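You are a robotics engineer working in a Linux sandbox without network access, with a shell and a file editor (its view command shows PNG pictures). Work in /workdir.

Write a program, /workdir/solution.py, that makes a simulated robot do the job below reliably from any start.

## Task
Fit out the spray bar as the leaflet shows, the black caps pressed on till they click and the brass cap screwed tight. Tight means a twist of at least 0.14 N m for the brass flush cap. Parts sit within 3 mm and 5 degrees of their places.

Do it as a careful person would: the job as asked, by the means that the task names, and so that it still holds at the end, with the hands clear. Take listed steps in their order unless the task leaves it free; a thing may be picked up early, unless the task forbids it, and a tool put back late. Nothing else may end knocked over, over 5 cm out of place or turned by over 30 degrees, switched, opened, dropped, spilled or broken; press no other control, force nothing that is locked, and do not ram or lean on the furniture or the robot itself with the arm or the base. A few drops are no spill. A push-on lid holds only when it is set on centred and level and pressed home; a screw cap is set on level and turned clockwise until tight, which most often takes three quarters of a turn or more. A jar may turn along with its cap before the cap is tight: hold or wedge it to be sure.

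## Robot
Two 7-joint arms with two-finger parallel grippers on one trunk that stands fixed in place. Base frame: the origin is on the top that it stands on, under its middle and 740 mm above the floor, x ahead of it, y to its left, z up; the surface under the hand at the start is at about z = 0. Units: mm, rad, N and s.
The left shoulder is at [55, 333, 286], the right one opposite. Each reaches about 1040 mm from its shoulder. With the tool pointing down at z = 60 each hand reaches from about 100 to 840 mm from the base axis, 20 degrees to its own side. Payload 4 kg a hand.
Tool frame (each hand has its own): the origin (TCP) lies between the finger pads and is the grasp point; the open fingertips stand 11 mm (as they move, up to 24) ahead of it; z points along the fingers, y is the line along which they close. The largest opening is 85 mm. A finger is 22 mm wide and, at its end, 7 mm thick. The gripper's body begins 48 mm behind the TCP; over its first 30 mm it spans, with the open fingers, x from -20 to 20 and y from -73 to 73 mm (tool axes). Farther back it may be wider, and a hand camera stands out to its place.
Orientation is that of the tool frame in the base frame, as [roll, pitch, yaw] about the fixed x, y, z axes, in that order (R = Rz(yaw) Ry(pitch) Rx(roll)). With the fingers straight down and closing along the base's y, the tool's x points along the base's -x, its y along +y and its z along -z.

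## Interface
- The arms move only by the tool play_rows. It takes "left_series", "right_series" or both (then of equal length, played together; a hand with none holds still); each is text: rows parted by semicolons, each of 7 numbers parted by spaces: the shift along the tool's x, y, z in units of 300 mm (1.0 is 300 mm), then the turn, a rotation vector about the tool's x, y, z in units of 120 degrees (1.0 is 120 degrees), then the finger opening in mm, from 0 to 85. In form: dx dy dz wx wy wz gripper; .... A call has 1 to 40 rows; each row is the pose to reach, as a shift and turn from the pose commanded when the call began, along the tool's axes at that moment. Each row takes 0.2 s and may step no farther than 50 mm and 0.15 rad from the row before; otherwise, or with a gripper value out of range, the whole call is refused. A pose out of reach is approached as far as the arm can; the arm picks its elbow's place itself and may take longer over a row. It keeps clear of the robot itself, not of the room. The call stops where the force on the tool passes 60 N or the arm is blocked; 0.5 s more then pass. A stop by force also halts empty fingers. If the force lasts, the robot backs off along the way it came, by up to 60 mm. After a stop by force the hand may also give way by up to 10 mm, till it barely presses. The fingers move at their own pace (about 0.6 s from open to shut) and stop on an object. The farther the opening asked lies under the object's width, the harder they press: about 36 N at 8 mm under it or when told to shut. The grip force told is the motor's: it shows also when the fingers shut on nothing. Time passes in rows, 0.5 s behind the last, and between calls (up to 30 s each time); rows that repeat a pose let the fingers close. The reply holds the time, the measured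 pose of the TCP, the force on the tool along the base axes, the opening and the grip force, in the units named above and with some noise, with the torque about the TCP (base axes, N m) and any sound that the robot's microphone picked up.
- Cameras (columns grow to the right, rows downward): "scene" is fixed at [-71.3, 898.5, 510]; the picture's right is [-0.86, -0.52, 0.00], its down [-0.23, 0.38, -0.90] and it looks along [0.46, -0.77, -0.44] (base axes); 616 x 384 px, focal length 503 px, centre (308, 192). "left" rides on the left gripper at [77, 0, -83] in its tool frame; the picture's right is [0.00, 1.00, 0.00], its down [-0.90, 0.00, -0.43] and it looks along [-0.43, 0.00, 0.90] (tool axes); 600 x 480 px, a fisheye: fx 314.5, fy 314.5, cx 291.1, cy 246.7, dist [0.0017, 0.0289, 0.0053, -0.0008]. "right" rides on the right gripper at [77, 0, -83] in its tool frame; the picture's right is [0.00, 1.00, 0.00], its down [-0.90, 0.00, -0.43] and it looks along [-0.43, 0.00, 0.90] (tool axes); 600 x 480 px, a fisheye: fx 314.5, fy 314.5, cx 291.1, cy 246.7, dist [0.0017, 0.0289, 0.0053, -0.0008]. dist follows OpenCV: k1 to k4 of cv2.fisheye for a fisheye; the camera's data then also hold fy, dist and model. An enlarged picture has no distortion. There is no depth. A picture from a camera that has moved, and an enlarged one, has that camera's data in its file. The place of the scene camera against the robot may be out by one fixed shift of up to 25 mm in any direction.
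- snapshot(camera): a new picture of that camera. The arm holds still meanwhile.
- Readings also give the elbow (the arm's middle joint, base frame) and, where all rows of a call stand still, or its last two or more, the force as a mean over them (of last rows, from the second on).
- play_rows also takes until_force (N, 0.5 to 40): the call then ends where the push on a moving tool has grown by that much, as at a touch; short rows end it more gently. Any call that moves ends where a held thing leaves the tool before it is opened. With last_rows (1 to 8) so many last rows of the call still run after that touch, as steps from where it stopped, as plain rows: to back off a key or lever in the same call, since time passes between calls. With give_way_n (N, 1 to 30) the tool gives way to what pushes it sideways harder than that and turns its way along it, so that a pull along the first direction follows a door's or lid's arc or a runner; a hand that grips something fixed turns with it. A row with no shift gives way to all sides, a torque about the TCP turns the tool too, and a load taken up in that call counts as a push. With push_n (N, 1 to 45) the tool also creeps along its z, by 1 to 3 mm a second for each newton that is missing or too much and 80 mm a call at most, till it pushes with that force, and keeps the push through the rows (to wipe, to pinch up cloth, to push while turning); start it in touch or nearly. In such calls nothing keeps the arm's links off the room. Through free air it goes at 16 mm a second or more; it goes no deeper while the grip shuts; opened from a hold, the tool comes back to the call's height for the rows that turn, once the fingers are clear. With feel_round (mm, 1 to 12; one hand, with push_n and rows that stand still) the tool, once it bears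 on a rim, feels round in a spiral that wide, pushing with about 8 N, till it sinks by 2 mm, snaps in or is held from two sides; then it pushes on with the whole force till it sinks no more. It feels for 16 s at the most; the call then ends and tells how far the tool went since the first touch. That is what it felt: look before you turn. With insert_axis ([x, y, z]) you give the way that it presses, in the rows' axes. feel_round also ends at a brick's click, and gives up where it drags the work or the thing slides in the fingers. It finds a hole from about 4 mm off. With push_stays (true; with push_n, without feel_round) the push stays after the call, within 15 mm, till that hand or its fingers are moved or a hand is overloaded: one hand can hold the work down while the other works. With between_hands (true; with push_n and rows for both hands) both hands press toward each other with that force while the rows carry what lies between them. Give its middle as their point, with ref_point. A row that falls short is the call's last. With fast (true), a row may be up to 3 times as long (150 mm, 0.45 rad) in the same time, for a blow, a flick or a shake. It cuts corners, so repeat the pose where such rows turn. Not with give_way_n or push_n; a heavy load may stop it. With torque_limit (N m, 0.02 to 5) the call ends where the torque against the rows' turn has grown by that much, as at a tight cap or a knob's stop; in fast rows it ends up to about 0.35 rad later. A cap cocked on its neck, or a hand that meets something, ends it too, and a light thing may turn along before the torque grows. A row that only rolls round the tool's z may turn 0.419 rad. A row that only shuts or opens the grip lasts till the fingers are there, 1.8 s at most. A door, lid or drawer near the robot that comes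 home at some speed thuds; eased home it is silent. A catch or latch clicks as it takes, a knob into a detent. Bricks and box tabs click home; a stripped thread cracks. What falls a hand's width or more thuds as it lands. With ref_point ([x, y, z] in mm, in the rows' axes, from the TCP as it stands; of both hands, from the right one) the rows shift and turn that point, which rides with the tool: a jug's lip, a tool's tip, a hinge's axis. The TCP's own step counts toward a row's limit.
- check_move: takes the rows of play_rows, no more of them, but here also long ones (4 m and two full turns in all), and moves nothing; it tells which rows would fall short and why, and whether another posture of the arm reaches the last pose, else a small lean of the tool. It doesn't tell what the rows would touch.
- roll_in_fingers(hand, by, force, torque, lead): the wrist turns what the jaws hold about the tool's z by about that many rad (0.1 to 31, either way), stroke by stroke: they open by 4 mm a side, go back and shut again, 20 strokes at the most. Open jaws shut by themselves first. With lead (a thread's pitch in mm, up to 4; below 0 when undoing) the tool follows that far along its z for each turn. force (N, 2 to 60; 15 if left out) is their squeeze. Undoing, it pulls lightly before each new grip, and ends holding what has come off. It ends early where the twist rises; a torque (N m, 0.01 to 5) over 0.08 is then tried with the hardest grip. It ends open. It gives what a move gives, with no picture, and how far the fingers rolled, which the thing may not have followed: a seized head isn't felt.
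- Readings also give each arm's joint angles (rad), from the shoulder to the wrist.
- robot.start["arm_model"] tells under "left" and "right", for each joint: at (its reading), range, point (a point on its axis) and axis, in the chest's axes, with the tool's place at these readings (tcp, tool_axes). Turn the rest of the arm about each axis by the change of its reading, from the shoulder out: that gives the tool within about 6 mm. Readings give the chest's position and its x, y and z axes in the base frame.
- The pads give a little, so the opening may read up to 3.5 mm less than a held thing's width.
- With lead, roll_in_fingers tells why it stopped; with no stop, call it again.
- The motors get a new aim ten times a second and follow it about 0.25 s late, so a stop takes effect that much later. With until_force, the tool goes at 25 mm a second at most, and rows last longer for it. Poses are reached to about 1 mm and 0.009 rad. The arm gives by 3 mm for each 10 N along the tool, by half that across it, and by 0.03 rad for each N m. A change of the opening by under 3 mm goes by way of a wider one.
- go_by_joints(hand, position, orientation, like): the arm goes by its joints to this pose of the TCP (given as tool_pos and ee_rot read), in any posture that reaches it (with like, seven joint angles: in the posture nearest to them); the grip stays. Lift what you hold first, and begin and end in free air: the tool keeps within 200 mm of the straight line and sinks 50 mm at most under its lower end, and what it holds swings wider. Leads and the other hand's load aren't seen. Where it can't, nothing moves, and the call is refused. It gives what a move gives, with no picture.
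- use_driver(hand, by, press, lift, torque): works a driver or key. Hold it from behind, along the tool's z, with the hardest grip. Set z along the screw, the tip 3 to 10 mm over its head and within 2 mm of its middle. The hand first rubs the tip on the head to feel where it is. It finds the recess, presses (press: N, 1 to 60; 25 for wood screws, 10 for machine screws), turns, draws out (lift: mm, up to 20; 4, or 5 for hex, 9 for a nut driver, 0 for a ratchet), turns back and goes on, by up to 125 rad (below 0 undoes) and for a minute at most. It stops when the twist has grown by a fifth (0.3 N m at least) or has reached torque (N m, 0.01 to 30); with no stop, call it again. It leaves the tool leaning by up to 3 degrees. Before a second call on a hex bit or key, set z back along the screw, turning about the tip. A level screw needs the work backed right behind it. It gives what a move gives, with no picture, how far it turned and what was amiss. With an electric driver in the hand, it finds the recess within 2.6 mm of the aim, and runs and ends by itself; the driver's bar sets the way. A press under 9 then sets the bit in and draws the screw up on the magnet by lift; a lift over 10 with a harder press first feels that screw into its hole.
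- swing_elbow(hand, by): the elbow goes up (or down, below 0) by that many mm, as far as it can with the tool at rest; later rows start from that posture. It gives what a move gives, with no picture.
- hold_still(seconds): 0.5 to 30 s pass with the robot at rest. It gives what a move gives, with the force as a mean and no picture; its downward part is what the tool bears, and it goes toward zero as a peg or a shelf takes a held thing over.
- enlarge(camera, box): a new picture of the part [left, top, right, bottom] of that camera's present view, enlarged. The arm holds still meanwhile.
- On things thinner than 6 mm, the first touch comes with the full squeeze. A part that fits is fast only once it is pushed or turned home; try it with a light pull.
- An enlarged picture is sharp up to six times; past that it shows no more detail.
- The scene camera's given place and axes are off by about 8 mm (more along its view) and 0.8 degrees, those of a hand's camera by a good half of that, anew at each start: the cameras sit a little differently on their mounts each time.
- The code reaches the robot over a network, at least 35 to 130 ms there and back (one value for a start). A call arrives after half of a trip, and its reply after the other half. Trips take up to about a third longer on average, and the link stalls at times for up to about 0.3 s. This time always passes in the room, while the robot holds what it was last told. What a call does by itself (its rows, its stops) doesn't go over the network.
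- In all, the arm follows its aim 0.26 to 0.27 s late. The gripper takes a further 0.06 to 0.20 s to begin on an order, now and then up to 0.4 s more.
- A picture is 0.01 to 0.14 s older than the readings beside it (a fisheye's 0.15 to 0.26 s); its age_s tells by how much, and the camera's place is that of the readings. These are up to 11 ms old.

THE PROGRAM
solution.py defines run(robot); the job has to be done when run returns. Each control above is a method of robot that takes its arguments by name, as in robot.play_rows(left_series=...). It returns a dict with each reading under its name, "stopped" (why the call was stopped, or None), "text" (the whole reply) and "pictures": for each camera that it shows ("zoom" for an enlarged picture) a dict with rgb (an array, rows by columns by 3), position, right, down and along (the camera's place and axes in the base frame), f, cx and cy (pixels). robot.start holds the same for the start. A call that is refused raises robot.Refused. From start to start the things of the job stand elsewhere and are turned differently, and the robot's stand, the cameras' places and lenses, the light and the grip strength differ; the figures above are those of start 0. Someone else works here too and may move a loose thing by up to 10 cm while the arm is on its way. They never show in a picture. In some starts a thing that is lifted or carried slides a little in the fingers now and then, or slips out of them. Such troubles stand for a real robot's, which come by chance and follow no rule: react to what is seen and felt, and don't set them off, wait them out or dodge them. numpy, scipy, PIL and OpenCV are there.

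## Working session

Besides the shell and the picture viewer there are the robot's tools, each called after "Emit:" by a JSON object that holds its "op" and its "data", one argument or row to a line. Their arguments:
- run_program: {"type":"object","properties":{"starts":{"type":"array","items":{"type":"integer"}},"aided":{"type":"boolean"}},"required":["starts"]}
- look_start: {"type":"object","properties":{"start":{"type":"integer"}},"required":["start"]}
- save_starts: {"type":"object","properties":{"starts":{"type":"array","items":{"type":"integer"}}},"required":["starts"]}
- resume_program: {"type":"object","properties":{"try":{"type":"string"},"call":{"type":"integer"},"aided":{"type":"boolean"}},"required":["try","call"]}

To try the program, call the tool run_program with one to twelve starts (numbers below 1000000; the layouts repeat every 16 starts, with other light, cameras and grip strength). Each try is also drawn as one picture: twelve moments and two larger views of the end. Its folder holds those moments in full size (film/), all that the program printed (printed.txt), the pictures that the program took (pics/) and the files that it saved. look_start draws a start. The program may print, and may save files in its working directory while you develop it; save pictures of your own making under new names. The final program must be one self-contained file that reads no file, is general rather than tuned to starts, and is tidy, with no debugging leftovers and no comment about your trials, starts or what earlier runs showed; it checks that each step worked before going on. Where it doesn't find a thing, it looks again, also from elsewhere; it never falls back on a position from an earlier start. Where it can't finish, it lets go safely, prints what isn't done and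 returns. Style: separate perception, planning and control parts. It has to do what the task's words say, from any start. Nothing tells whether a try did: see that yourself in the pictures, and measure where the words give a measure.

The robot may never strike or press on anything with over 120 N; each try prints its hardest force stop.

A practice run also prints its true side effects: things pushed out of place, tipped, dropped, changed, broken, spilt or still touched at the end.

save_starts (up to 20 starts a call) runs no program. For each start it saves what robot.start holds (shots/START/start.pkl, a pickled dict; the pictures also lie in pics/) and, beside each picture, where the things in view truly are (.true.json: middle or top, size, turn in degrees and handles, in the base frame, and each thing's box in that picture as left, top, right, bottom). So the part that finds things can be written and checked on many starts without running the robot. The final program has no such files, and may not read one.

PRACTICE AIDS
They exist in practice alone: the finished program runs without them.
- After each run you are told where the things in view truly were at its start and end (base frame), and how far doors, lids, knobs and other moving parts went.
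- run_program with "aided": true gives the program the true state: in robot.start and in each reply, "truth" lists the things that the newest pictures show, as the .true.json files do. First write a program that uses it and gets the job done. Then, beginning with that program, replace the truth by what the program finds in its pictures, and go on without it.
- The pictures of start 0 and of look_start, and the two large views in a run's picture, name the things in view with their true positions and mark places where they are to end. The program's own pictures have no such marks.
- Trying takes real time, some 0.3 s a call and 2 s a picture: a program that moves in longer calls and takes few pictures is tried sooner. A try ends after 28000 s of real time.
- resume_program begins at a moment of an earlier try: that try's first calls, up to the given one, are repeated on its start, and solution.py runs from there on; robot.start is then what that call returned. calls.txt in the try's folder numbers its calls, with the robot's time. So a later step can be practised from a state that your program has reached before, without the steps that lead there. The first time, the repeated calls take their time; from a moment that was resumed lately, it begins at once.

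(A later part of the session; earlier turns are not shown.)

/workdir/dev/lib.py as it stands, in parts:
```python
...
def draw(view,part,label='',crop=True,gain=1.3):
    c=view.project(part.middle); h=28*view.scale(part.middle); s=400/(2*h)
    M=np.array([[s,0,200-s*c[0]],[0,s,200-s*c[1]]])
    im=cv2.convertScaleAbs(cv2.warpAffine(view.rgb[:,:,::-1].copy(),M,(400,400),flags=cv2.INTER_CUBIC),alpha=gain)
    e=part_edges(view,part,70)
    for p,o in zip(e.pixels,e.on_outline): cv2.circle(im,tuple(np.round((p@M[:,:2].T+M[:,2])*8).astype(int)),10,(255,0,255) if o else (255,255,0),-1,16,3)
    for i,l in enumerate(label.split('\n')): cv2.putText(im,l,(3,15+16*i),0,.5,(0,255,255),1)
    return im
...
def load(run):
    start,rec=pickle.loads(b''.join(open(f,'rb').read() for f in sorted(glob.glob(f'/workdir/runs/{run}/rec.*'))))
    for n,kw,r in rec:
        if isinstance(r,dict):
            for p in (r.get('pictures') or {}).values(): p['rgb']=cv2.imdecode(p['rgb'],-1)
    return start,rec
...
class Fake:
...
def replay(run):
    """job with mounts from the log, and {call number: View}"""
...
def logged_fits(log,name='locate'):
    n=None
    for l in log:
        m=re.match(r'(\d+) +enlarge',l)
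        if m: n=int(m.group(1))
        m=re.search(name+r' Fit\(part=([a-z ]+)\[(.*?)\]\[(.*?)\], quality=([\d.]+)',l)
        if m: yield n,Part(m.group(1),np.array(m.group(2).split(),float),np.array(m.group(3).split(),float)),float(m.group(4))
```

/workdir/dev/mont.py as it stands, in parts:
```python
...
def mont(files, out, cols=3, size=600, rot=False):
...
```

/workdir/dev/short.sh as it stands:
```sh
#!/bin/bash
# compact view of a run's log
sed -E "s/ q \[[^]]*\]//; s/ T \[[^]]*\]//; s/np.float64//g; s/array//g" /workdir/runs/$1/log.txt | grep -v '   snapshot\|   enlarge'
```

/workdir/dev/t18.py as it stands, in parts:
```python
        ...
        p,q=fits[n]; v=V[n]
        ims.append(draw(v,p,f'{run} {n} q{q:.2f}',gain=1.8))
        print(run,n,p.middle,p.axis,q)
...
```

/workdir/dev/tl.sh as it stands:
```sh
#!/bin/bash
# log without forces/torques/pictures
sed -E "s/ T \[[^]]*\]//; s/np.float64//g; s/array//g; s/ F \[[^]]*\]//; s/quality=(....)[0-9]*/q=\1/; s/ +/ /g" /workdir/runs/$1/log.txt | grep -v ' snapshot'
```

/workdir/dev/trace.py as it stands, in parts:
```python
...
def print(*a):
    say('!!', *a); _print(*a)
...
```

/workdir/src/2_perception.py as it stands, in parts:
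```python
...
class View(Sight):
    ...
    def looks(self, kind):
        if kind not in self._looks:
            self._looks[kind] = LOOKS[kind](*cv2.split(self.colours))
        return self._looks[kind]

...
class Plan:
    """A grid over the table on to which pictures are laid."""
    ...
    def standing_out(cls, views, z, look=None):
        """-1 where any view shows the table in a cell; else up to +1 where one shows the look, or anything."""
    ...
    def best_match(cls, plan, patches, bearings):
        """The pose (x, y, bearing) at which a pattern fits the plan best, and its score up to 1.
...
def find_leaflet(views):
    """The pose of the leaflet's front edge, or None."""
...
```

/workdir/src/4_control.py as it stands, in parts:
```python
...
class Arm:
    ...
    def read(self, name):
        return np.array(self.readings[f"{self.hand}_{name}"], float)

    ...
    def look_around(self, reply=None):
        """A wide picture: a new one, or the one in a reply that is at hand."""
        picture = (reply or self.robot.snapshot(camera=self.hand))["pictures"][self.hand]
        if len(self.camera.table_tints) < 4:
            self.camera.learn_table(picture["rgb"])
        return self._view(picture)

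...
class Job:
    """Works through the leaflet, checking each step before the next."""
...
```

```bash
cd /workdir; ls runs | tail -12; ls runs/019_start108; dev/short.sh 019_start108 | cut -c1-230 | head -60; cat runs/019_start108/printed.txt
```

```text
018_start15
018_start17
018_start28
018_start9
019_start102
019_start103
019_start106
019_start108
019_start110
019_start111
019_start97
019_start99
calls.txt
film
film.png
log.txt
pics
printed.txt
rec.00
solution.py
      find_leaflet None 0.7s
1   t=6.4 play r 25  [ 393.  -513.8  380.2] [160.7   0.2   0.2] F [-0.2, 0.8, -0.1] w 85.3 0.1 
2   t=9.9 play r 15  [ 370.2 -442.2  381.6] [-90.3   0.1  -0.2] F [0.6, 0.0, -0.3] w 85.3 0.1 
3   t=12.9 play l 14  [378.6 248.3 380.9] [63.1 -0.1 -1.4] F [0.3, -1.8, -0.8] w 85.3 0.0 {'stopped': 'row 13: the arm was blocked (han', 'the left forearm leant on something, up to 25 N': '', 'stops so far': 1}
5   t=14.2 play l 7  [372.8 256.6 374.3] [68.   0.3 -5.2] F [0.1, -1.2, -0.9] w 85.3 0.1 {'stopped': 'row 4 : the arm was blocked (han', 'the left forearm leant on something, up to 19 N': '', 'stops so far': 2}
!! Trying again: the left hand did not get there: stopped in row 4 (left hand): the arm was blocked (hand on something outside); the commanded pose is now the measured one
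6   t=15.0 play l 1  [372.6 255.5 373.7] [68.1  2.7 -5.2] F [-0.2, -0.4, -0.3] w 85.3 0.0 {'stops so far': 2}
8   t=16.4 play l 10  [338.6 295.8 366.6] [79.4  2.7 -6.6] F [-0.7, -0.2, 0.2] w 85.3 0.0 {'stopped': 'row 5 : the arm was blocked (han', 'the left forearm leant on something, up to 42 N': '', 'stops so far': 3}
!! Trying again: the left hand did not get there: stopped in row 5 (left hand): the arm was blocked (hand on something outside); the commanded pose is now the measured one
9   t=17.2 play l 1  [338.2 294.6 366.7] [79.9  4.4 -6.3] F [-1.4, -1.5, 0.9] w 85.3 0.1 {'stops so far': 3}
11   t=18.3 play l 8  [337.6 296.5 367.5] [78.1  1.7 -8.9] F [0.2, 0.5, 0.2] w 85.3 0.2 {'stopped': 'row 3 : the force on the tool pa', 'the left forearm leant on something, up to 5 N': '', 'stops so far': '4, the hardest at 68 N'
!! Trying again: the left hand did not get there: stopped in row 3 (left hand): the force on the tool passed its limit at 68 N (the readings are from after the stop); the commanded pose is now the measured one
12   t=19.0 play l 1  [335.8 295.6 366.1] [77.2  4.5 -6.8] F [-1.5, -0.7, 0.2] w 85.3 0.0 {'stops so far': '4, the hardest at 68 N'}
14   t=20.2 play l 6  [340.8 293.8 367.9] [79.2  2.6 -9.8] F [1.1, 1.0, -0.2] w 85.3 0.1 {'stopped': 'row 3 : the force on the tool pa', 'stops so far': '5, the hardest at 72 N'}
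!! Trying again: the left hand did not get there: stopped in row 3 (left hand): the force on the tool passed its limit at 72 N (the readings are from after the stop); the commanded pose is now the measured one
15   t=20.9 play l 1  [339.5 293.3 366.4] [79.   5.6 -8.5] F [-0.5, -2.4, 0.1] w 85.3 0.0 {'stops so far': '5, the hardest at 72 N'}
!! Stopping: look_for_bar failed 4 times.
16   t=21.7 play l 1  [339.5 293.3 366.4] [79.   5.5 -8.5] F [-1.9, -2.0, -0.3] w 85.3 0.1 {'stops so far': '5, the hardest at 72 N'}
18   t=22.9 play l 5  [339.  295.5 366.3] [79.5  3.9 -7.4] F [-0.4, -0.4, 0.3] w 85.3 0.0 {'stopped': 'row 3 : the arm was blocked (for', 'the left forearm leant on something, up to 44 N': '', 'hardest press of base, trunk or arm 
!! While withdrawing: the left hand did not get there: stopped in row 3 (left hand): the arm was blocked (forearm on something outside); the commanded pose is now the measured one
!! Not done: strainer on port 1, strainer on port 2, strainer on port 3, strainer on port 4, strainer on port 5, red tip on port 1, blue tip on port 2, yellow tip on port 3, blue tip on port 4, red tip on port 5, black cap on port
Trying again: the left hand did not get there: stopped in row 4 (left hand): the arm was blocked (hand on something outside); the commanded pose is now the measured one
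Trying again: the left hand did not get there: stopped in row 5 (left hand): the arm was blocked (hand on something outside); the commanded pose is now the measured one
Trying again: the left hand did not get there: stopped in row 3 (left hand): the force on the tool passed its limit at 68 N (the readings are from after the stop); the commanded pose is now the measured one
Trying again: the left hand did not get there: stopped in row 3 (left hand): the force on the tool passed its limit at 72 N (the readings are from after the stop); the commanded pose is now the measured one
Stopping: look_for_bar failed 4 times.
While withdrawing: the left hand did not get there: stopped in row 3 (left hand): the arm was blocked (forearm on something outside); the commanded pose is now the measured one
Not done: strainer on port 1, strainer on port 2, strainer on port 3, strainer on port 4, strainer on port 5, red tip on port 1, blue tip on port 2, yellow tip on port 3, blue tip on port 4, red tip on port 5, black cap on port 1, black cap on port 2, black cap on port 3, black cap on port 4, black cap on port 5, brass cap on port 6, tightening the brass cap.
sim 23 s, real 12 s, cpu 1 s, calls 18
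```

```bash
cd /workdir; cat dev/mont.py; cat > dev/t20.py <<'E'
exec(open('/workdir/dev/lib.py').read())
start,rec=load(sys.argv[1])
ims=[start['pictures'][c]['rgb'][:,:,::-1] for c in ('scene','left','right')]
H=480
ims=[cv2.resize(i,(int(i.shape[1]*H/i.shape[0]),H)) for i in ims]
cv2.imwrite('/workdir/view/a.png',np.hstack(ims))
for k in ('left_tool_pos','left_ee_rot','right_tool_pos','right_ee_rot','left_joint angles','right_joint angles'): print(k,start[k])
print({k:v for k,v in start['pictures']['scene'].items() if k!='rgb'})
E
cd dev; python3 t20.py 019_start108
```

```text
import sys, numpy as np, cv2
def mont(files, out, cols=3, size=600, rot=False):
    ims=[]
    for f in files:
        im=cv2.imread(f) if isinstance(f,str) else f
        if rot: im=im[::-1,::-1].copy()
        s=size/max(im.shape[:2]); im=cv2.resize(im,None,fx=s,fy=s,interpolation=cv2.INTER_CUBIC if s>1 else cv2.INTER_AREA)
        if isinstance(f,str): cv2.putText(im,f.split('/')[-1][:-4],(4,16),0,0.5,(0,255,255),1)
        ims.append(im)
    H=max(i.shape[0] for i in ims); W=max(i.shape[1] for i in ims)
    rows=(len(ims)+cols-1)//cols
    o=np.zeros((rows*H,cols*W,3),np.uint8)
    for k,i in enumerate(ims): o[k//cols*H:k//cols*H+i.shape[0],k%cols*W:k%cols*W+i.shape[1]]=i
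    cv2.imwrite(out,o)
if __name__=='__main__':
    a=sys.argv[1:]; mont(a[4:],a[0],int(a[1]),int(a[2]),a[3]=='r')
left_tool_pos [454.4, -70.3, 369.3]
left_ee_rot [-3.141, 0.0, 3.141]
right_tool_pos [426.8, -619.8, 276.3]
right_ee_rot [-3.141, 0.0, -3.141]
left_joint angles [0.81, 0.642, 0.049, 0.747, -0.03, 1.752, 2.367]
right_joint angles [-0.499, 0.405, 0.258, 1.454, -0.105, 1.295, -2.375]
{'position': array([  521.4, -1123.6,   415.4]), 'right': array([0.98, 0.2 , 0.  ]), 'down': array([ 0.07, -0.34, -0.94]), 'along': array([-0.19,  0.92, -0.35]), 'f': 527.5, 'cx': 308.0, 'cy': 192.0, 'age_s': 0.094}
```

View /workdir/view/a.png

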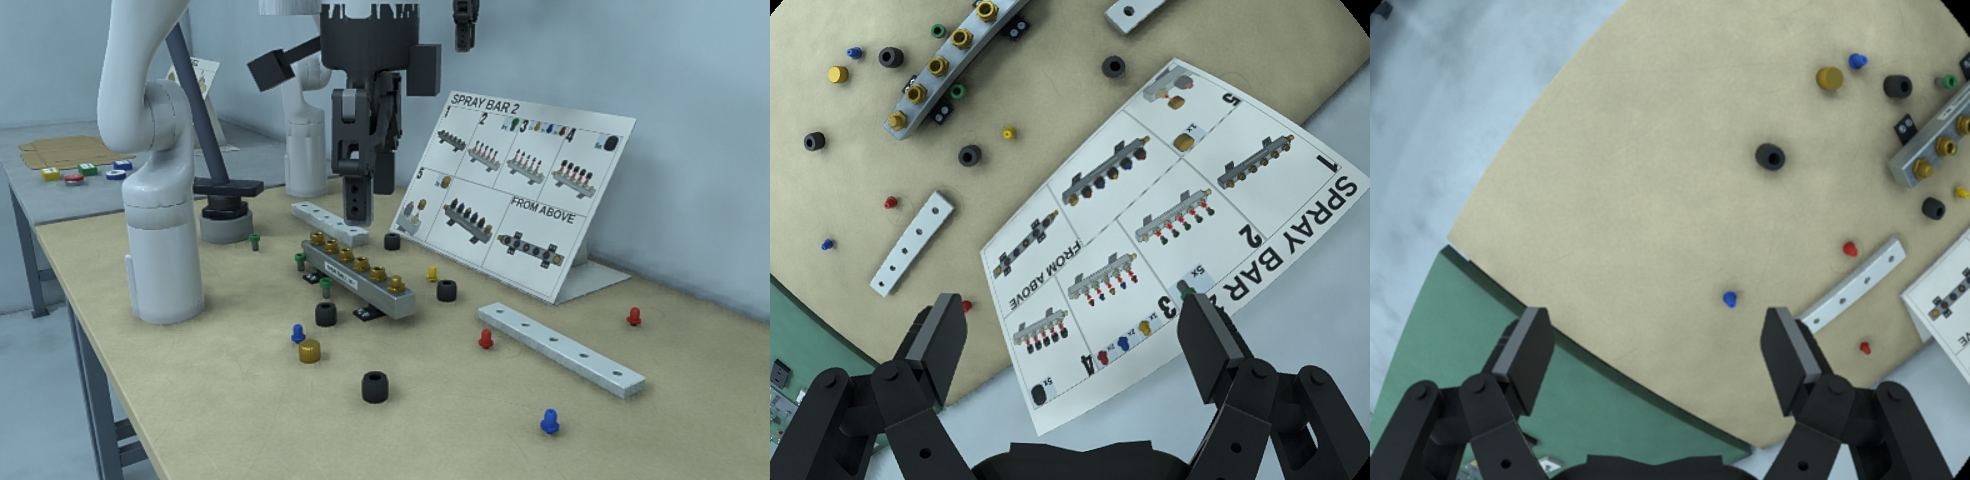

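```bash
cd /workdir/dev; cat > t21.py <<'E'
exec(open('/workdir/dev/lib.py').read())
def first_views(start):
    job=Job(Fake(start)); return job,[a.look_around(start) for a in job.arms.values()]
def leaflet_score(views):
    got=[]; f=Plan.best_match.__func__
    def g(cls,*a): r=f(cls,*a); got.append(r); return r
    Plan.best_match=classmethod(g); r=find_leaflet(views); Plan.best_match=classmethod(f); return got[-1]
if __name__=='__main__':
    start,rec=load(sys.argv[1]); job,V=first_views(start)
    for a in job.arms.values(): print(a.camera.table_tints)
    print(leaflet_score(V))
    plan=Plan.standing_out(V,2)
    im=cv2.resize(((plan+1)*127).astype(np.uint8)[::-1,::-1],None,fx=2,fy=2)
    t=[cv2.resize((v.looks('table')*255).astype(np.uint8),(662,530)) for v in V]
    cv2.imwrite('/workdir/view/a.png',np.hstack([im]+t))
E
python3 t21.py 019_start108
```

```text
[array([-0.04,  0.14], dtype=float32)]
[array([-0.02,  0.14], dtype=float32)]
(array([451.5 , -56.5 ,  -0.77]), np.float64(0.5595181670055824))
```

View /workdir/view/a.png

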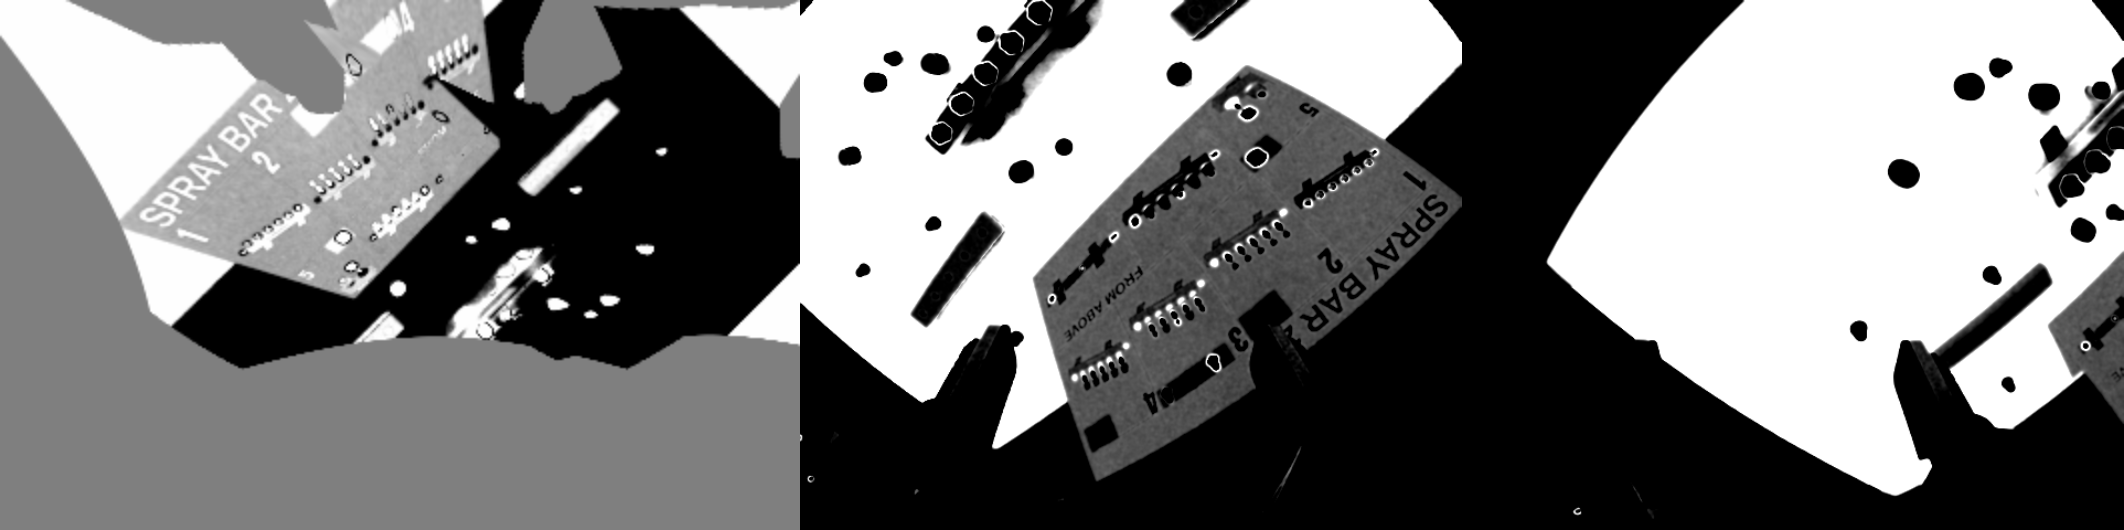

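Emit:
{"op": "save_starts", "data": {
  "starts": [44,60,76,92,108,124,140,156,172,188,36,37,38,39,40,41,42,43,45,46]
}}

```text
shots/44: start.pkl, pics/000_scene.true.json, pics/000_right.true.json, pics/000_left.true.json
shots/60: start.pkl, pics/000_scene.true.json, pics/000_right.true.json, pics/000_left.true.json
shots/76: start.pkl, pics/000_scene.true.json, pics/000_right.true.json, pics/000_left.true.json
shots/92: start.pkl, pics/000_scene.true.json, pics/000_right.true.json, pics/000_left.true.json
shots/108: start.pkl, pics/000_scene.true.json, pics/000_right.true.json, pics/000_left.true.json
shots/124: start.pkl, pics/000_scene.true.json, pics/000_right.true.json, pics/000_left.true.json
shots/140: start.pkl, pics/000_scene.true.json, pics/000_right.true.json, pics/000_left.true.json
shots/156: start.pkl, pics/000_scene.true.json, pics/000_right.true.json, pics/000_left.true.json
shots/172: start.pkl, pics/000_scene.true.json, pics/000_right.true.json, pics/000_left.true.json
shots/188: start.pkl, pics/000_scene.true.json, pics/000_right.true.json, pics/000_left.true.json
shots/36: start.pkl, pics/000_scene.true.json, pics/000_right.true.json, pics/000_left.true.json
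shots/37: start.pkl, pics/000_scene.true.json, pics/000_right.true.json, pics/000_left.true.json
shots/38: start.pkl, pics/000_scene.true.json, pics/000_right.true.json, pics/000_left.true.json
shots/39: start.pkl, pics/000_scene.true.json, pics/000_right.true.json, pics/000_left.true.json
shots/40: start.pkl, pics/000_scene.true.json, pics/000_right.true.json, pics/000_left.true.json
shots/41: start.pkl, pics/000_scene.true.json, pics/000_right.true.json, pics/000_left.true.json
shots/42: start.pkl, pics/000_scene.true.json, pics/000_right.true.json, pics/000_left.true.json
shots/43: start.pkl, pics/000_scene.true.json, pics/000_right.true.json, pics/000_left.true.json
shots/45: start.pkl, pics/000_scene.true.json, pics/000_right.true.json, pics/000_left.true.json
shots/46: start.pkl, pics/000_scene.true.json, pics/000_right.true.json, pics/000_left.true.json
```

```bash
cd /workdir; cat runs/019_start106/printed.txt | cut -c1-200; dev/short.sh 019_start106 | grep -n '!!' | cut -c1-120
```

```text
Trying again: the blue tip slipped out of the fingers
Trying again: the red tip is not under the hand
Trying again: the fingers missed the red tip
Trying again: the fingers missed the red tip
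Trying again: the black cap is not under the hand
Trying again: a black cap is no longer where it was
Trying again: no clear way for the right hand
Trying again: no clear way for the right hand
Trying again: no clear way for the right hand
Trying again: no clear way for the right hand
Trying again: what looked like a black cap is none
Trying again: the black cap is not under the hand
Trying again: no way to take a black cap
Trying again: what looked like a black cap is none
Trying again: the black cap is not under the hand
Trying again: no way to take a black cap
Trying again: what looked like a black cap is none
Stopping: no black cap was found.
Not done: black cap on port 1, brass cap on port 6, tightening the brass cap.
sim 1006 s, real 965 s, cpu 234 s, calls 713
185:!! Trying again: the blue tip slipped out of the fingers
230:!! Trying again: the red tip is not under the hand
243:!! Trying again: the fingers missed the red tip
338:!! Trying again: the fingers missed the red tip
406:!! Trying again: the black cap is not under the hand
413:!! Trying again: a black cap is no longer where it was
419:!! Trying again: no clear way for the right hand
422:!! Trying again: no clear way for the right hand
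425:!! Trying again: no clear way for the right hand
428:!! Trying again: no clear way for the right hand
433:!! Trying again: what looked like a black cap is none
544:!! Trying again: the black cap is not under the hand
552:!! Trying again: no way to take a black cap
558:!! Trying again: what looked like a black cap is none
608:!! Trying again: the black cap is not under the hand
615:!! Trying again: no way to take a black cap
621:!! Trying again: what looked like a black cap is none
625:!! Stopping: no black cap was found.
628:!! Not done: black cap on port 1, brass cap on port 6, tightening the brass cap.
```

Emit:
{"op": "save_starts", "data": {
  "starts": [47,48,49,50,51,52,53,54,55,56,57,58,59,61,62,63,64,65,66,67]
}}

```text
shots/47: start.pkl, pics/000_scene.true.json, pics/000_right.true.json, pics/000_left.true.json
shots/48: start.pkl, pics/000_scene.true.json, pics/000_right.true.json, pics/000_left.true.json
shots/49: start.pkl, pics/000_scene.true.json, pics/000_right.true.json, pics/000_left.true.json
shots/50: start.pkl, pics/000_scene.true.json, pics/000_right.true.json, pics/000_left.true.json
shots/51: start.pkl, pics/000_scene.true.json, pics/000_right.true.json, pics/000_left.true.json
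shots/52: start.pkl, pics/000_scene.true.json, pics/000_right.true.json, pics/000_left.true.json
shots/53: start.pkl, pics/000_scene.true.json, pics/000_right.true.json, pics/000_left.true.json
shots/54: start.pkl, pics/000_scene.true.json, pics/000_right.true.json, pics/000_left.true.json
shots/55: start.pkl, pics/000_scene.true.json, pics/000_right.true.json, pics/000_left.true.json
shots/56: start.pkl, pics/000_scene.true.json, pics/000_right.true.json, pics/000_left.true.json
shots/57: start.pkl, pics/000_scene.true.json, pics/000_right.true.json, pics/000_left.true.json
shots/58: start.pkl, pics/000_scene.true.json, pics/000_right.true.json, pics/000_left.true.json
shots/59: start.pkl, pics/000_scene.true.json, pics/000_right.true.json, pics/000_left.true.json
shots/61: start.pkl, pics/000_scene.true.json, pics/000_right.true.json, pics/000_left.true.json
shots/62: start.pkl, pics/000_scene.true.json, pics/000_right.true.json, pics/000_left.true.json
shots/63: start.pkl, pics/000_scene.true.json, pics/000_right.true.json, pics/000_left.true.json
shots/64: start.pkl, pics/000_scene.true.json, pics/000_right.true.json, pics/000_left.true.json
shots/65: start.pkl, pics/000_scene.true.json, pics/000_right.true.json, pics/000_left.true.json
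shots/66: start.pkl, pics/000_scene.true.json, pics/000_right.true.json, pics/000_left.true.json
shots/67: start.pkl, pics/000_scene.true.json, pics/000_right.true.json, pics/000_left.true.json
```

```bash
cd /workdir; dev/tl.sh 019_start106 | grep -v 'enlarge' > /tmp/l; dev/short.sh 019_start106 | cut -c1-250 | sed -n '226,246p;332,340p;398,435p;538,560p'
```

```text
      locate Fit(part=red tip[ 215.8 -152.9    0. ][-0. -0.  1.], quality=0.9241829514503479) 0.1s
< plan ('right', Grasp(hand='right', pose=[ 216.1 -149.4   36.5][265. -10.   0.], held=red tip[ 2.9  0.  36.5][-0.17  0.   -0.98], width=12.7, opening=26.7), Placing(pose=[214.4  65.  103.5][270. -10.   0.], port=4)) 0.5s
266   t=361.4 play r 8  [ 214.2 -150.    74.1] [-94.5 -10.3   0.1] F [-0.2, 0.2, -0.5] w 26.6 0.0 
      locate Fit(part=red tip[ 230.1 -172.2   -0. ][-0.  0.  1.], quality=0.0) 0.2s
!! Trying again: the red tip is not under the hand
268   t=362.8 play r 1  [ 214.2 -150.2   74. ] [-94.4 -10.3   0.1] F [0.5, -0.8, -0.5] w 32.6 0.0 
269   t=364.2 play r 4  [ 214.6 -149.7  151.2] [-94.4 -10.2   0.1] F [-0.1, 0.1, 0.7] w 32.6 0.2 
270   t=365.6 play r 4  [ 215.9 -150.   232.8] [-94.5 -10.2   0.1] F [-0.7, -0.2, 1.2] w 32.6 0.0 
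> examine (red tip[257.4 -85.4   0. ][0. 0. 1.], 'right')
273   t=368.4 play r 3  [ 251.7 -153.8  153.2] [-94.2   0.    0.1] F [-0.2, -0.4, -0.9] w 49.9 0.0 
      locate Fit(part=red tip[251.3 -96.6  11.9][ 0.51  0.82 -0.26], quality=0.9778344631195068) 0.2s
< plan ('right', Grasp(hand='right', pose=[264.9 -74.9  28.1][238. -10.   0.], held=red tip[-22.4   0.   20.4][1.   0.   0.08], width=12.7, opening=26.7), Placing(pose=[ 480.  -253.3   28. ][ 90. -10.   0.], port=None)) 4.3s
277   t=376.4 play r 5  [264.  -75.6  64.2] [-122.3  -10.3   -0.2] F [0.1, 0.0, -0.3] w 26.7 0.0 
      locate Fit(part=red tip[251.8 -96.7  11.9][ 0.51  0.82 -0.26], quality=0.984363853931427) 0.3s
279   t=379.1 play r 8 {'until_force': 5} [267.7 -73.9  30.6] [-122.4   -9.8   -0. ] F [-0.9, 0.1, 0.6] w 26.7 0.1 
280   t=380.1 play r 1  [269.3 -72.1  35.4] [-122.4   -9.7    0.1] F [0.7, 1.8, 11.1] w 0.0 23.8 
281   t=381.5 play r 1  [269.1 -72.5  35.7] [-122.4   -9.9   -0. ] F [-0.1, -0.1, 0.9] w 26.7 0.1 
!! Trying again: the fingers missed the red tip
282   t=382.7 play r 1  [269.1 -72.6  35.7] [-122.4   -9.9   -0. ] F [-0.1, 0.3, 0.3] w 32.7 0.1 
283   t=384.4 play r 5  [266.7 -74.7 147.3] [-122.3   -9.8   -0. ] F [-0.1, 0.8, 0.8] w 32.7 0.1 
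284   t=385.8 play r 4  [268.  -74.1 231.6] [-122.3   -9.6    0. ] F [1.2, -0.5, 0.1] w 32.7 0.1 
< plan ('right', Grasp(hand='right', pose=[259.1 -71.3  28.1][215. -10.   0.], held=red tip[-22.4   0.   20.4][1.   0.   0.08], width=12.7, opening=26.7), Placing(pose=[251.5 -96.7  28. ][150. -10.   0.], port=None)) 4.4s
383   t=534.7 play r 9  [259.9 -73.4  65.6] [-145.   -10.3    0.2] F [0.5, 0.3, 0.6] w 26.8 0.0 
      locate Fit(part=red tip[239.1 -85.7  11.9][ 0.79  0.56 -0.26], quality=0.9944396018981934) 0.3s
385   t=537.5 play r 8 {'until_force': 5} [260.2 -71.2  30.7] [-145.    -9.7    0.2] F [-1.0, 1.2, 0.8] w 26.8 0.1 
386   t=538.5 play r 1  [262.  -69.1  35.8] [-144.9   -9.5   -0.3] F [0.1, 2.0, 12.0] w 0.2 24.1 
387   t=540.1 play r 1  [261.9 -69.   36. ] [-144.9   -9.7   -0.3] F [0.3, -0.2, 0.0] w 26.7 0.1 
!! Trying again: the fingers missed the red tip
388   t=541.1 play r 1  [261.9 -68.9  36. ] [-144.9   -9.7   -0.3] F [0.7, -0.4, -1.1] w 32.9 0.2 
389   t=542.8 play r 5  [260.9 -71.8 148.5] [-144.9   -9.6   -0.3] F [-0.1, 0.4, -0.5] w 32.9 0.0 
> examine (black cap[177.1  86.8   0. ][0. 0. 1.], 'left')
448   t=629.1 play l 12  [175.9  78.5 151.7] [90.  -0.1 -0. ] F [-1.1, 0.2, 0.4] w 50.5 0.0 
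      locate Fit(part=black cap[178.2  87.8   0. ][-0.  0.  1.], quality=0.9104292392730713) 0.2s
452   t=645.5 play l 12  [371.2 444.3 379.7] [90.  0. -0.] F [0.9, -0.6, 0.1] w 50.5 0.0 
453   t=650.6 go_b l 1  [369.6 442.6 379.7] [89.8  0.  -0.1] F [-0.1, 0.1, 0.3] w 50.5 0.0 
< plan ('right', Grasp(hand='right', pose=[175.1  87.8  32.2][360. -10.   0.], held=black cap[ 2.5  0.  32.2][-0.17  0.   -0.98], width=30, opening=44), Placing(pose=[214.4  64.6  87.5][270. -10.   0.], port=4)) 11.4s
455   t=656.2 play r 24  [175.7  90.7  69.1] [  0.  -10.   -0.2] F [0.4, 0.6, -0.1] w 44.8 0.1 
      locate Fit(part=black cap[182.3  73.5  15. ][ 0.39  0.92 -0.  ], quality=0.2850203514099121) 0.2s
!! Trying again: the black cap is not under the hand
457   t=657.6 play r 1  [176.8  91.1  69.1] [  0.  -10.   -0.2] F [-0.2, 0.3, 0.2] w 50.8 0.2 
458   t=659.0 play r 4  [175.3  89.6 152.9] [  0.  -10.    0.1] F [0.3, 0.4, -0.2] w 50.8 0.1 
459   t=660.4 play r 4  [175.7  87.2 230.8] [  0.  -10.    0.1] F [0.3, 0.1, 0.0] w 50.8 0.1 
461   t=662.2 swin r 1 {'by': 200} [175.6  87.3 230.7] [  0. -10.  -0.] F [0.2, 0.5, -0.2] w 50.8 0.0 {'right hand out of reach, approached as far as the arm can': 'row 1'}
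> examine (black cap[-164.9   77.3    0. ][0. 0. 1.], 'right')
463   t=666.3 play r 16  [-119.7   97.   147.6] [20.1 24.1  0.3] F [-0.4, 0.0, -0.6] w 50.8 0.2 
!! Trying again: a black cap is no longer where it was
465   t=669.0 play r 1  [-119.3   97.   147.5] [20.1 24.1  0.3] F [0.7, 0.1, -0.5] w 56.7 0.0 
466   t=669.8 play r 1  [-119.1   96.1  152.7] [20.1 24.1  0.3] F [-0.5, 0.1, 0.0] w 56.7 0.0 
467   t=671.2 play r 4  [-120.2   94.8  233.4] [19.9 23.9  0.1] F [-0.6, 0.1, 0.6] w 56.7 0.0 
469   t=673.9 swin r 1 {'by': 200} [-120.6   94.7  232.6] [19.9 24.  -0. ] F [0.8, -0.3, 0.1] w 56.7 0.1 {'right hand out of reach, approached as far as the arm can': 'row 1'}
> examine (black cap[310.1 176.6   0. ][0. 0. 1.], 'left')
!! Trying again: no clear way for the right hand
470   t=675.0 play r 1  [-120.6   94.8  232.6] [19.9 24.  -0. ] F [-0.6, 0.1, -0.7] w 62.8 0.0 
> examine (black cap[343.6 231.5   0. ][0. 0. 1.], 'left')
!! Trying again: no clear way for the right hand
472   t=676.9 play r 1  [-120.6   94.8  232.6] [19.9 24.  -0. ] F [0.1, 0.3, -0.5] w 68.7 0.0 
> examine (black cap[230. 398.   0.][0. 0. 1.], 'left')
!! Trying again: no clear way for the right hand
474   t=678.7 play r 1  [-120.6   94.8  232.5] [19.9 24.  -0. ] F [0.0, 0.5, -0.8] w 74.8 0.1 
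> examine (black cap[487.9 530.5   0. ][0. 0. 1.], 'left')
!! Trying again: no clear way for the right hand
476   t=680.6 play r 1  [-120.6   94.8  232.5] [19.9 24.  -0. ] F [0.2, 0.3, -0.6] w 81.3 0.0 
> examine (black cap[178.2  87.8   0. ][-0.  0.  1.], 'right')
479   t=684.5 play r 10  [170.3  92.  154.6] [-40.2   0.1   0.2] F [-0.2, 0.4, -0.3] w 50.6 0.0 
      locate Fit(part=black cap[184.3  83.6  -0. ][0. 0. 1.], quality=0.30688661336898804) 0.2s
!! Trying again: what looked like a black cap is none
482   t=687.5 play r 1  [169.9  92.3 154.4] [-40.1   0.1   0.2] F [0.0, -0.3, -0.2] w 56.8 0.0 
483   t=688.9 play r 4  [170.   92.9 232.1] [-40.1   0.1   0.2] F [0.2, -0.2, -0.1] w 56.8 0.1 
> examine (black cap[174.1  89.5   0. ][0. 0. 1.], 'right')
593   t=819.4 play r 8  [179.7  97.5 155.9] [-118.5    0.1    0.3] F [0.5, 0.8, -0.4] w 50.3 0.1 
      locate Fit(part=black cap[177.6  89.8   0. ][-0. -0.  1.], quality=0.8465458750724792) 0.2s
< plan ('right', Grasp(hand='right', pose=[174.5  89.7  32.2][  1. -10.   0.], held=black cap[ 2.5  0.  32.2][-0.17  0.   -0.98], width=30, opening=44), Placing(pose=[215.1 242.4  87.5][465. -10.   0.], port=0)) 9.4s
597   t=836.0 play r 22  [175.6  92.4  68. ] [  1.4 -10.    0.2] F [-0.7, -0.5, 0.1] w 44.2 0.1 
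      locate Fit(part=black cap[189.5 101.7  15. ][-0.03 -1.   -0.  ], quality=0.2800506055355072) 0.2s
!! Trying again: the black cap is not under the hand
599   t=837.4 play r 1  [175.7  92.4  68.3] [ 1.4 -9.9  0.2] F [0.2, 0.9, -0.3] w 50.5 0.1 
600   t=838.8 play r 4  [176.5  92.1 154.4] [  1.3 -10.    0.3] F [-0.1, -0.4, -0.1] w 50.5 0.0 
601   t=840.2 play r 4  [176.6  92.6 231.3] [ 1.4 -9.9  0.3] F [-0.6, -0.5, 0.6] w 50.5 0.0 
603   t=843.0 swin r 1 {'by': 200} [176.7  92.8 230.9] [ 1.4 -9.9  0.2] F [-0.1, 1.4, -0.3] w 50.5 0.2 {'right hand out of reach, approached as far as the arm can': 'row 1'}
> examine (black cap[177.6  89.8   0. ][-0. -0.  1.], 'right')
605   t=844.4 play r 3  [166.9  88.8 154.3] [ 1.4  0.1 -0.1] F [-0.1, -0.3, 0.3] w 50.5 0.1 
      locate Fit(part=black cap[183.4 101.7  15. ][-0.04 -1.    0.  ], quality=0.3870305120944977) 0.2s
!! Trying again: no way to take a black cap
608   t=857.3 play r 1  [166.9  88.9 154.5] [ 1.4  0.1 -0.1] F [-0.6, 0.1, -0.6] w 56.4 0.1 
609   t=858.7 play r 4  [166.2  89.2 231.7] [ 1.4  0.1 -0. ] F [0.8, 0.0, -0.2] w 56.4 0.1 
> examine (black cap[183.4 101.7  15. ][-0.04 -1.    0.  ], 'right')
612   t=860.7 play r 3  [172.   86.  155.6] [ 1.4  0.1 -0.1] F [0.7, -0.7, -0.3] w 50.5 0.1 
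      locate Fit(part=black cap[183.2  88.4  -0. ][-0. -0.  1.], quality=0.2835692763328552) 0.2s
!! Trying again: what looked like a black cap is none
615   t=863.5 play r 1  [172.   86.  155.8] [ 1.4  0.1 -0.1] F [0.1, 0.1, 0.3] w 56.5 0.1 
616   t=864.9 play r 4  [171.3  85.4 231.9] [ 1.4  0.1 -0. ] F [-0.5, 0.0, -0.2] w 56.5 0.0 
```

```bash
cd /workdir; dev/short.sh 019_start106 | grep '> seat' | sed -E 's/.*\]\), //' | cut -c1-100| head -14; cat dev/t18.py; cat > dev/t22.py <<'E'
exec(open('/workdir/dev/lib.py').read())
job,V,log=replay(sys.argv[1]); ns=[int(a) for a in sys.argv[2:]]
ims=[draw(V[n],p,f'{n} q{q:.2f}') for n,p,q in logged_fits(log) if n in ns]
mont(ims,'/workdir/view/a.png',4,400)
E
cd dev; python3 t22.py 019_start106 278 384 450 456 481 595 598 607 614
```

```text
([-0.78,  1.18, -1.74]))
([-0.27, -0.52, -1.8 ]))
([-0.12, -0.21,  0.06]))
([-0.47, -0.48,  0.4 ]))
([-0.52, -0.85,  0.22]))
([-0.24, -0.24,  0.17]))
([-0.44, -0.66, -1.48]))
([-0.12, -0.45,  0.51]))
([-0.42, -0.49, -1.69]))
([-0.09, -0.28,  0.51]))
([-0.3 , -0.44,  0.28]))
([-0.67, -0.23,  0.39]))
([-0.34, -0.57,  0.43]))
([-0.17, -0.05,  0.05]))
from lib import *
ims=[]
for run,calls in (('016_start7',(327,434,330,461,468)),('016_start10',(358,363))):
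    job,V,log=replay(run)
    fits={n:(p,q) for n,p,q in logged_fits(log)}
    for n in calls:
        p,q=fits[n]; v=V[n]
        ims.append(draw(v,p,f'{run} {n} q{q:.2f}',gain=1.8))
        print(run,n,p.middle,p.axis,q)
        for f in fit_resting_part(v,'black cap',p.middle): print('    ',f.part.middle,f.part.axis,round(f.quality,2))
while len(ims)%4: ims.append(ims[0]*0)
cv2.imwrite('/workdir/view/t18.png',np.vstack([np.hstack(ims[i:i+4]) for i in range(0,len(ims),4)]))
```

View /workdir/view/a.png

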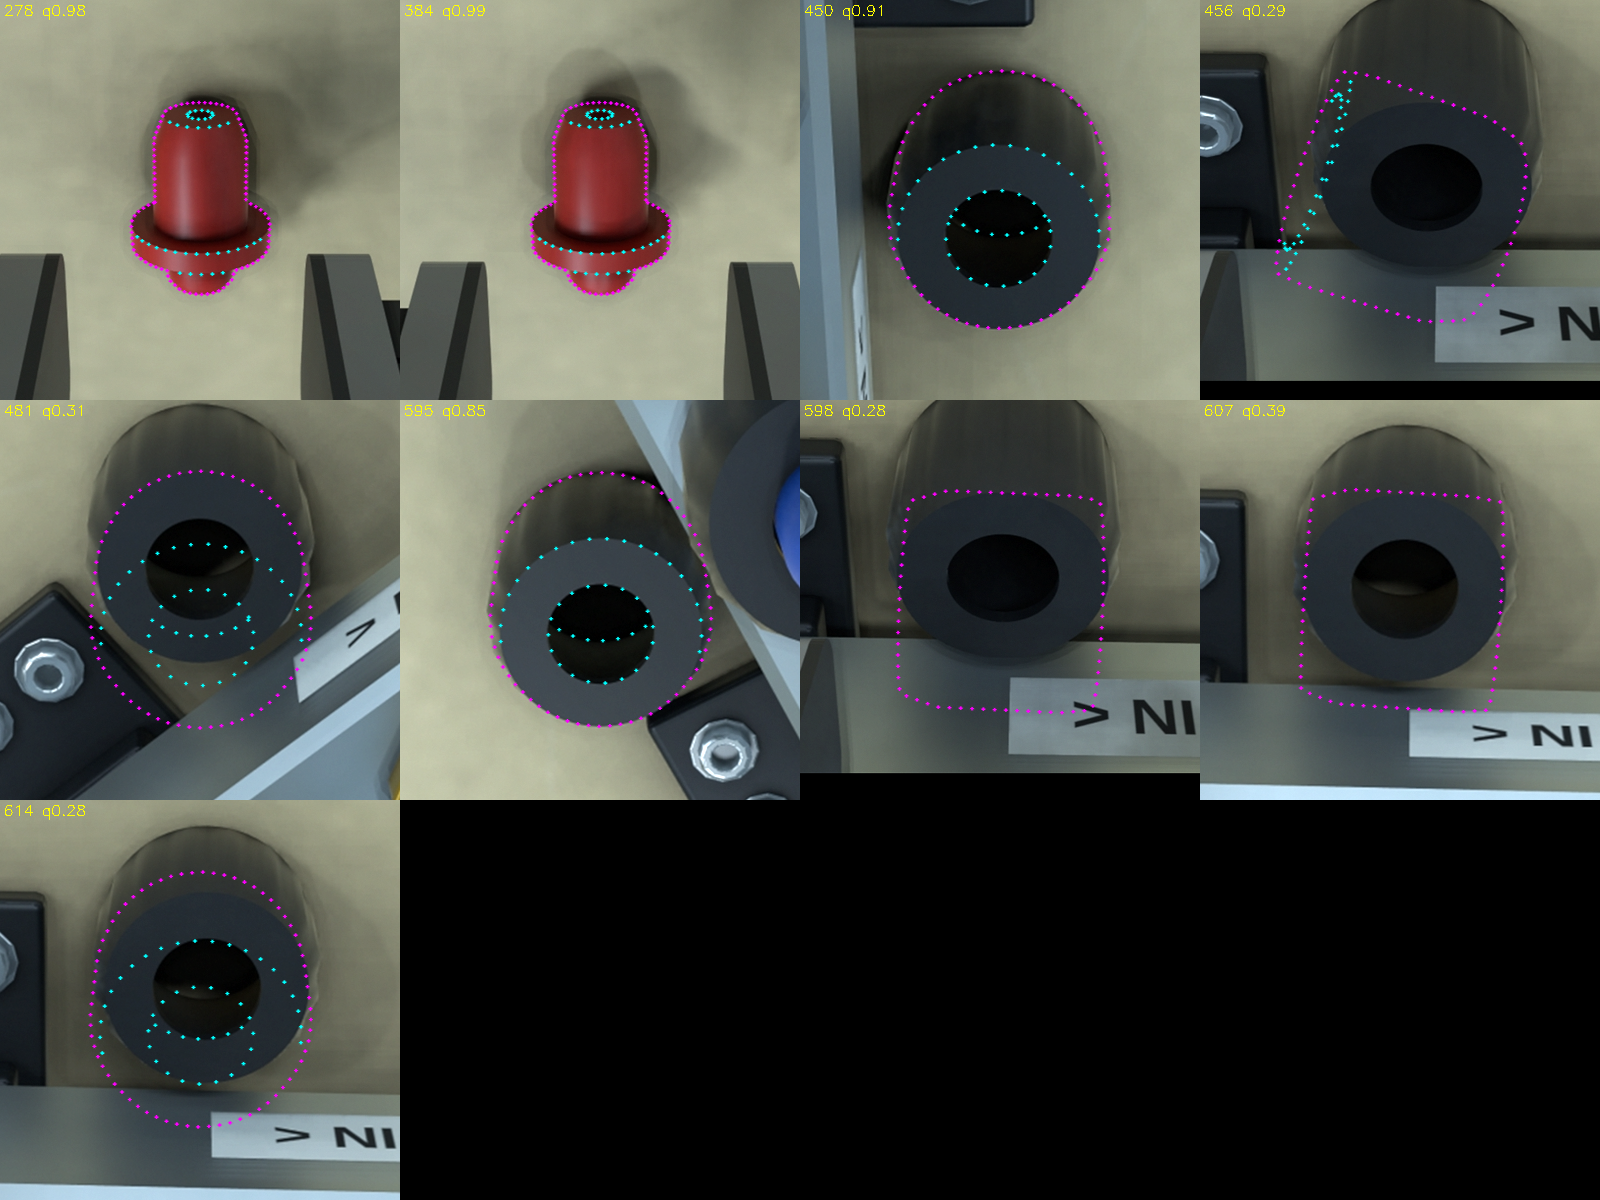

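```bash
cd /workdir; cat runs/019_start103/printed.txt | cut -c1-150 | uniq -c; dev/short.sh 019_start103 > /tmp/l; n=$(grep -n 'slipped' /tmp/l | head -1 | cut -d: -f1); sed -n "$((n-16)),$((n+32))p" /tmp/l | cut -c1-260
```

```text
      1 Trying again: the strainer is not under the hand
      1 Trying again: the strainer slipped out of the fingers
      1 Trying again: the red tip slipped out of the fingers
      1 Trying again: no way to take a red tip
      1 Trying again: the left hand did not get there: out of reach
      1 Trying again: no way to take a red tip
      1 Trying again: the left hand did not get there: out of reach
      2 Trying again: no way to take a red tip
      1 Trying again: the left hand did not get there: out of reach
      2 Trying again: no way to take a red tip
      1 Trying again: the left hand did not get there: out of reach
      2 Trying again: no way to take a red tip
      1 Trying again: the left hand did not get there: stopped in row 23 (left hand): the arm was blocked (arm near the robot's body); the commanded pose is n
      2 Trying again: no way to take a red tip
      1 Stopping: no red tip was found.
      1 Not done: red tip on port 1, black cap on port 1, black cap on port 2, black cap on port 3, black cap on port 4, black cap on port 5, brass cap on por
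      1 sim 894 s, real 928 s, cpu 262 s, calls 570
140   t=222.9 play l 14 {'until_force': 4} [321.4 490.9  32. ] [120.1   1.8  -0.2] F [0.7, 1.0, 0.6] w 19.5 26.5 {'stopped': 'row 14: the force on the tool ch'}
  LETGO left strainer 0 foot-port [ 71.5 221.5   6.5] F [0.7 1.  0.6] yaw 120 lean 2
141   t=224.4 play l 1  [321.5 490.9  31.9] [120.1   1.6   0.3] F [-0.6, 0.1, -0.4] w 31.5 0.0 
142   t=225.7 play l 3  [321.6 490.2  90.9] [120.2   1.6   0.2] F [-0.1, 0.3, 0.3] w 31.5 0.1 
> examine (strainer[259.8 421.2   0. ][0. 0. 1.], 'left')
144   t=227.5 play l 4  [223.2 483.3 156.8] [120.    0.2   0.1] F [0.6, 0.0, 0.8] w 49.9 0.1 
      locate Fit(part=strainer[259.8 421.   -0. ][-0. -0.  1.], quality=0.967002809047699) 0.2s
< plan ('left', Grasp(hand='left', pose=[263.6 421.   45.8][180. -10.   0.], held=strainer[ 4.3  0.  45.8][-0.17  0.   -0.98], width=19.5, opening=33.5), Placing(pose=[265.2 149.5  90.1][450. -10.   0.], port=2)) 0.2s
148   t=232.3 play l 10  [263.2 419.7  77.8] [180.  -10.   -0.3] F [0.0, 0.6, 0.1] w 33.6 0.1 
      locate Fit(part=strainer[259.9 420.9  -0. ][-0. -0.  1.], quality=0.9661800265312195) 0.3s
150   t=235.1 play l 8 {'until_force': 5} [262.8 421.2  45.5] [179.9  -9.9   0.2] F [-0.4, 0.0, 0.2] w 33.6 0.2 
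151   t=236.1 play l 1  [262.8 421.1  45.5] [179.9  -9.9   0.2] F [0.4, 0.2, -1.0] w 19.7 26.3 
      fit_held_part q 0.91 shift [-0.23 -0.06  0.9 ] tilt [-0.01  0.    0.  ] 0.1s
      gauge_held_part excess 1.2 0.1s
153   t=237.6 play l 2  [264.2 420.8  90. ] [180.   -9.9   0.2] F [0.0, -0.2, -1.1] w 19.7 26.9 
155   t=240.3 play l 18  [263.2 295.8 143.9] [138.  -10.   -0.2] F [0.3, -0.2, 0.0] w 0.0 21.7 {'stopped': 'row 10: the held thing left the ', 'heard': 'thud'}
!! Trying again: the strainer slipped out of the fingers
  LETGO left strainer 0 foot-port [-3.6 53.4 98.4] F [ 0.3 -0.2  0. ] yaw 138 lean -10
156   t=241.4 play l 1  [263.  296.3 143.7] [138.  -10.   -0.3] F [0.0, 0.0, -1.1] w 24.2 0.1 
157   t=242.2 play l 1  [264.  295.6 151. ] [138.  -10.   -0.3] F [-0.3, 0.7, -1.1] w 24.2 0.1 
158   t=243.7 play l 4  [261.9 294.2 229.4] [138.   -9.9  -0.3] F [-0.1, 0.1, 0.4] w 24.2 0.1 
> examine (strainer[142.6 359.    0. ][0. 0. 1.], 'left')
161   t=248.8 play l 10  [161.2 455.9 135.8] [78.3 11.9  0.2] F [-0.3, 0.9, -0.1] w 50.0 0.1 
      locate Fit(part=strainer[108.4 364.    6.2][0.98 0.06 0.19], quality=0.843950092792511) 0.2s
< plan ('left', Grasp(hand='left', pose=[146.6 366.1  27.8][183. -40.   0.], held=strainer[-15.4   0.   41.1][ 0.63  0.   -0.78], width=19.5, opening=33.5), Placing(pose=[272.4  73.3  86. ][420.  39.   0.], port=4)) 0.1s
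165   t=255.2 play l 17  [147.7 368.1  61.9] [-176.6  -39.9   -0. ] F [0.2, 0.4, 0.2] w 34.0 0.1 
      locate Fit(part=strainer[109.1 363.8   6.2][0.98 0.07 0.19], quality=0.9055579304695129) 0.3s
167   t=257.9 play l 8 {'until_force': 5} [146.4 365.5  29.5] [-176.2  -39.9    0.1] F [0.5, -0.2, 0.6] w 34.0 0.2 
168   t=259.1 play l 1  [146.5 365.1  29.5] [-176.2  -39.9    0.1] F [0.8, -0.3, 0.7] w 19.8 26.9 
      fit_held_part q 0.83 shift [-1.44 -0.01  1.07] tilt [-0.  0. -0.] 0.1s
      gauge_held_part excess -0.5 0.1s
170   t=260.6 play l 2  [147.2 364.7  74.5] [-176.2  -39.9    0.1] F [0.2, -0.2, -0.9] w 19.8 26.8 
172   t=265.6 play l 21  [274.1  75.  113.4] [60.3 39.4  0.2] F [-0.4, -0.8, -0.6] w 19.8 27.0 
      fit_held_part q 0.84 shift [ 0.59  0.01 -0.12] tilt [-0.01 -0.   -0.01] 0.1s
> seat (strainer[-15.4   0.   44.2][ 0.63  0.   -0.78], Placing(pose=[273.3  75.   88.4][420.  39.   0.], port=4), ([265.41,  61.23,  63.4 ]), ([0.79, 0.36, 0.14]))
174   t=266.8 play l 1 {'until_force': 5} [272.6  74.4 111.2] [60.1 38.9 -0.3] F [-0.5, -0.5, 0.1] w 19.8 26.6 
175   t=269.5 play l 10 {'until_force': 9} [271.9  74.8  87.8] [59.8 39.2 -0. ] F [2.3, -0.4, 1.2] w 19.8 27.1 
  LETGO left strainer 4 foot-port [-0.7  0.1 43.9] F [ 2.3 -0.4  1.2] yaw 60 lean 39
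176   t=270.5 play l 1  [270.5  74.6  87.5] [59.8 39.2 -0. ] F [0.2, 0.2, 0.2] w 28.4 0.0 
177   t=271.6 play l 2  [271.4  76.1 137.2] [59.8 39.1 -0.1] F [-1.0, -0.5, 0.1] w 28.4 0.0 
      fit_on_port Fit(part=strainer[265.3  61.2  44.5][-0.02  0.    1.  ], quality=0.9422659873962402) 0.1s
> examine (strainer[318.8 482.2   0. ][0. 0. 1.], 'left')
180   t=275.1 play l 12  [330.8 548.5 155.9] [79.8 -0.1  0.5] F [0.1, 0.1, 0.6] w 50.7 0.1 
      locate Fit(part=strainer[334.6 465.7   6.2][-0.5   0.84  0.19], quality=0.8979799747467041) 0.2s
< plan ('left', Grasp(hand='left', pose=[315.1 498.4  28.7][121.  20.   0.], held=strainer[28.   0.  34.2][-0.86  0.   -0.51], width=19.5, opening=33.5), Placing(pose=[272.7 140.3  85.9][480. -59.   0.], port=2)) 0.1s
184   t=278.9 play l 8  [311.9 497.7  62.1] [120.8  20.2  -0.1] F [-0.2, 0.0, -0.2] w 33.4 0.1 
      locate Fit(part=strainer[334.5 465.3   6.2][-0.5   0.85  0.19], quality=0.8691328763961792) 0.2s
186   t=281.6 play l 8 {'until_force': 5} [316.3 499.   28.9] [120.2  20.1  -0.1] F [-0.7, 0.3, 0.2] w 33.1 0.1 
187   t=282.6 play l 1  [316.3 499.   28.9] [120.2  20.1  -0.1] F [1.0, 0.2, 0.2] w 19.3 26.7 
```

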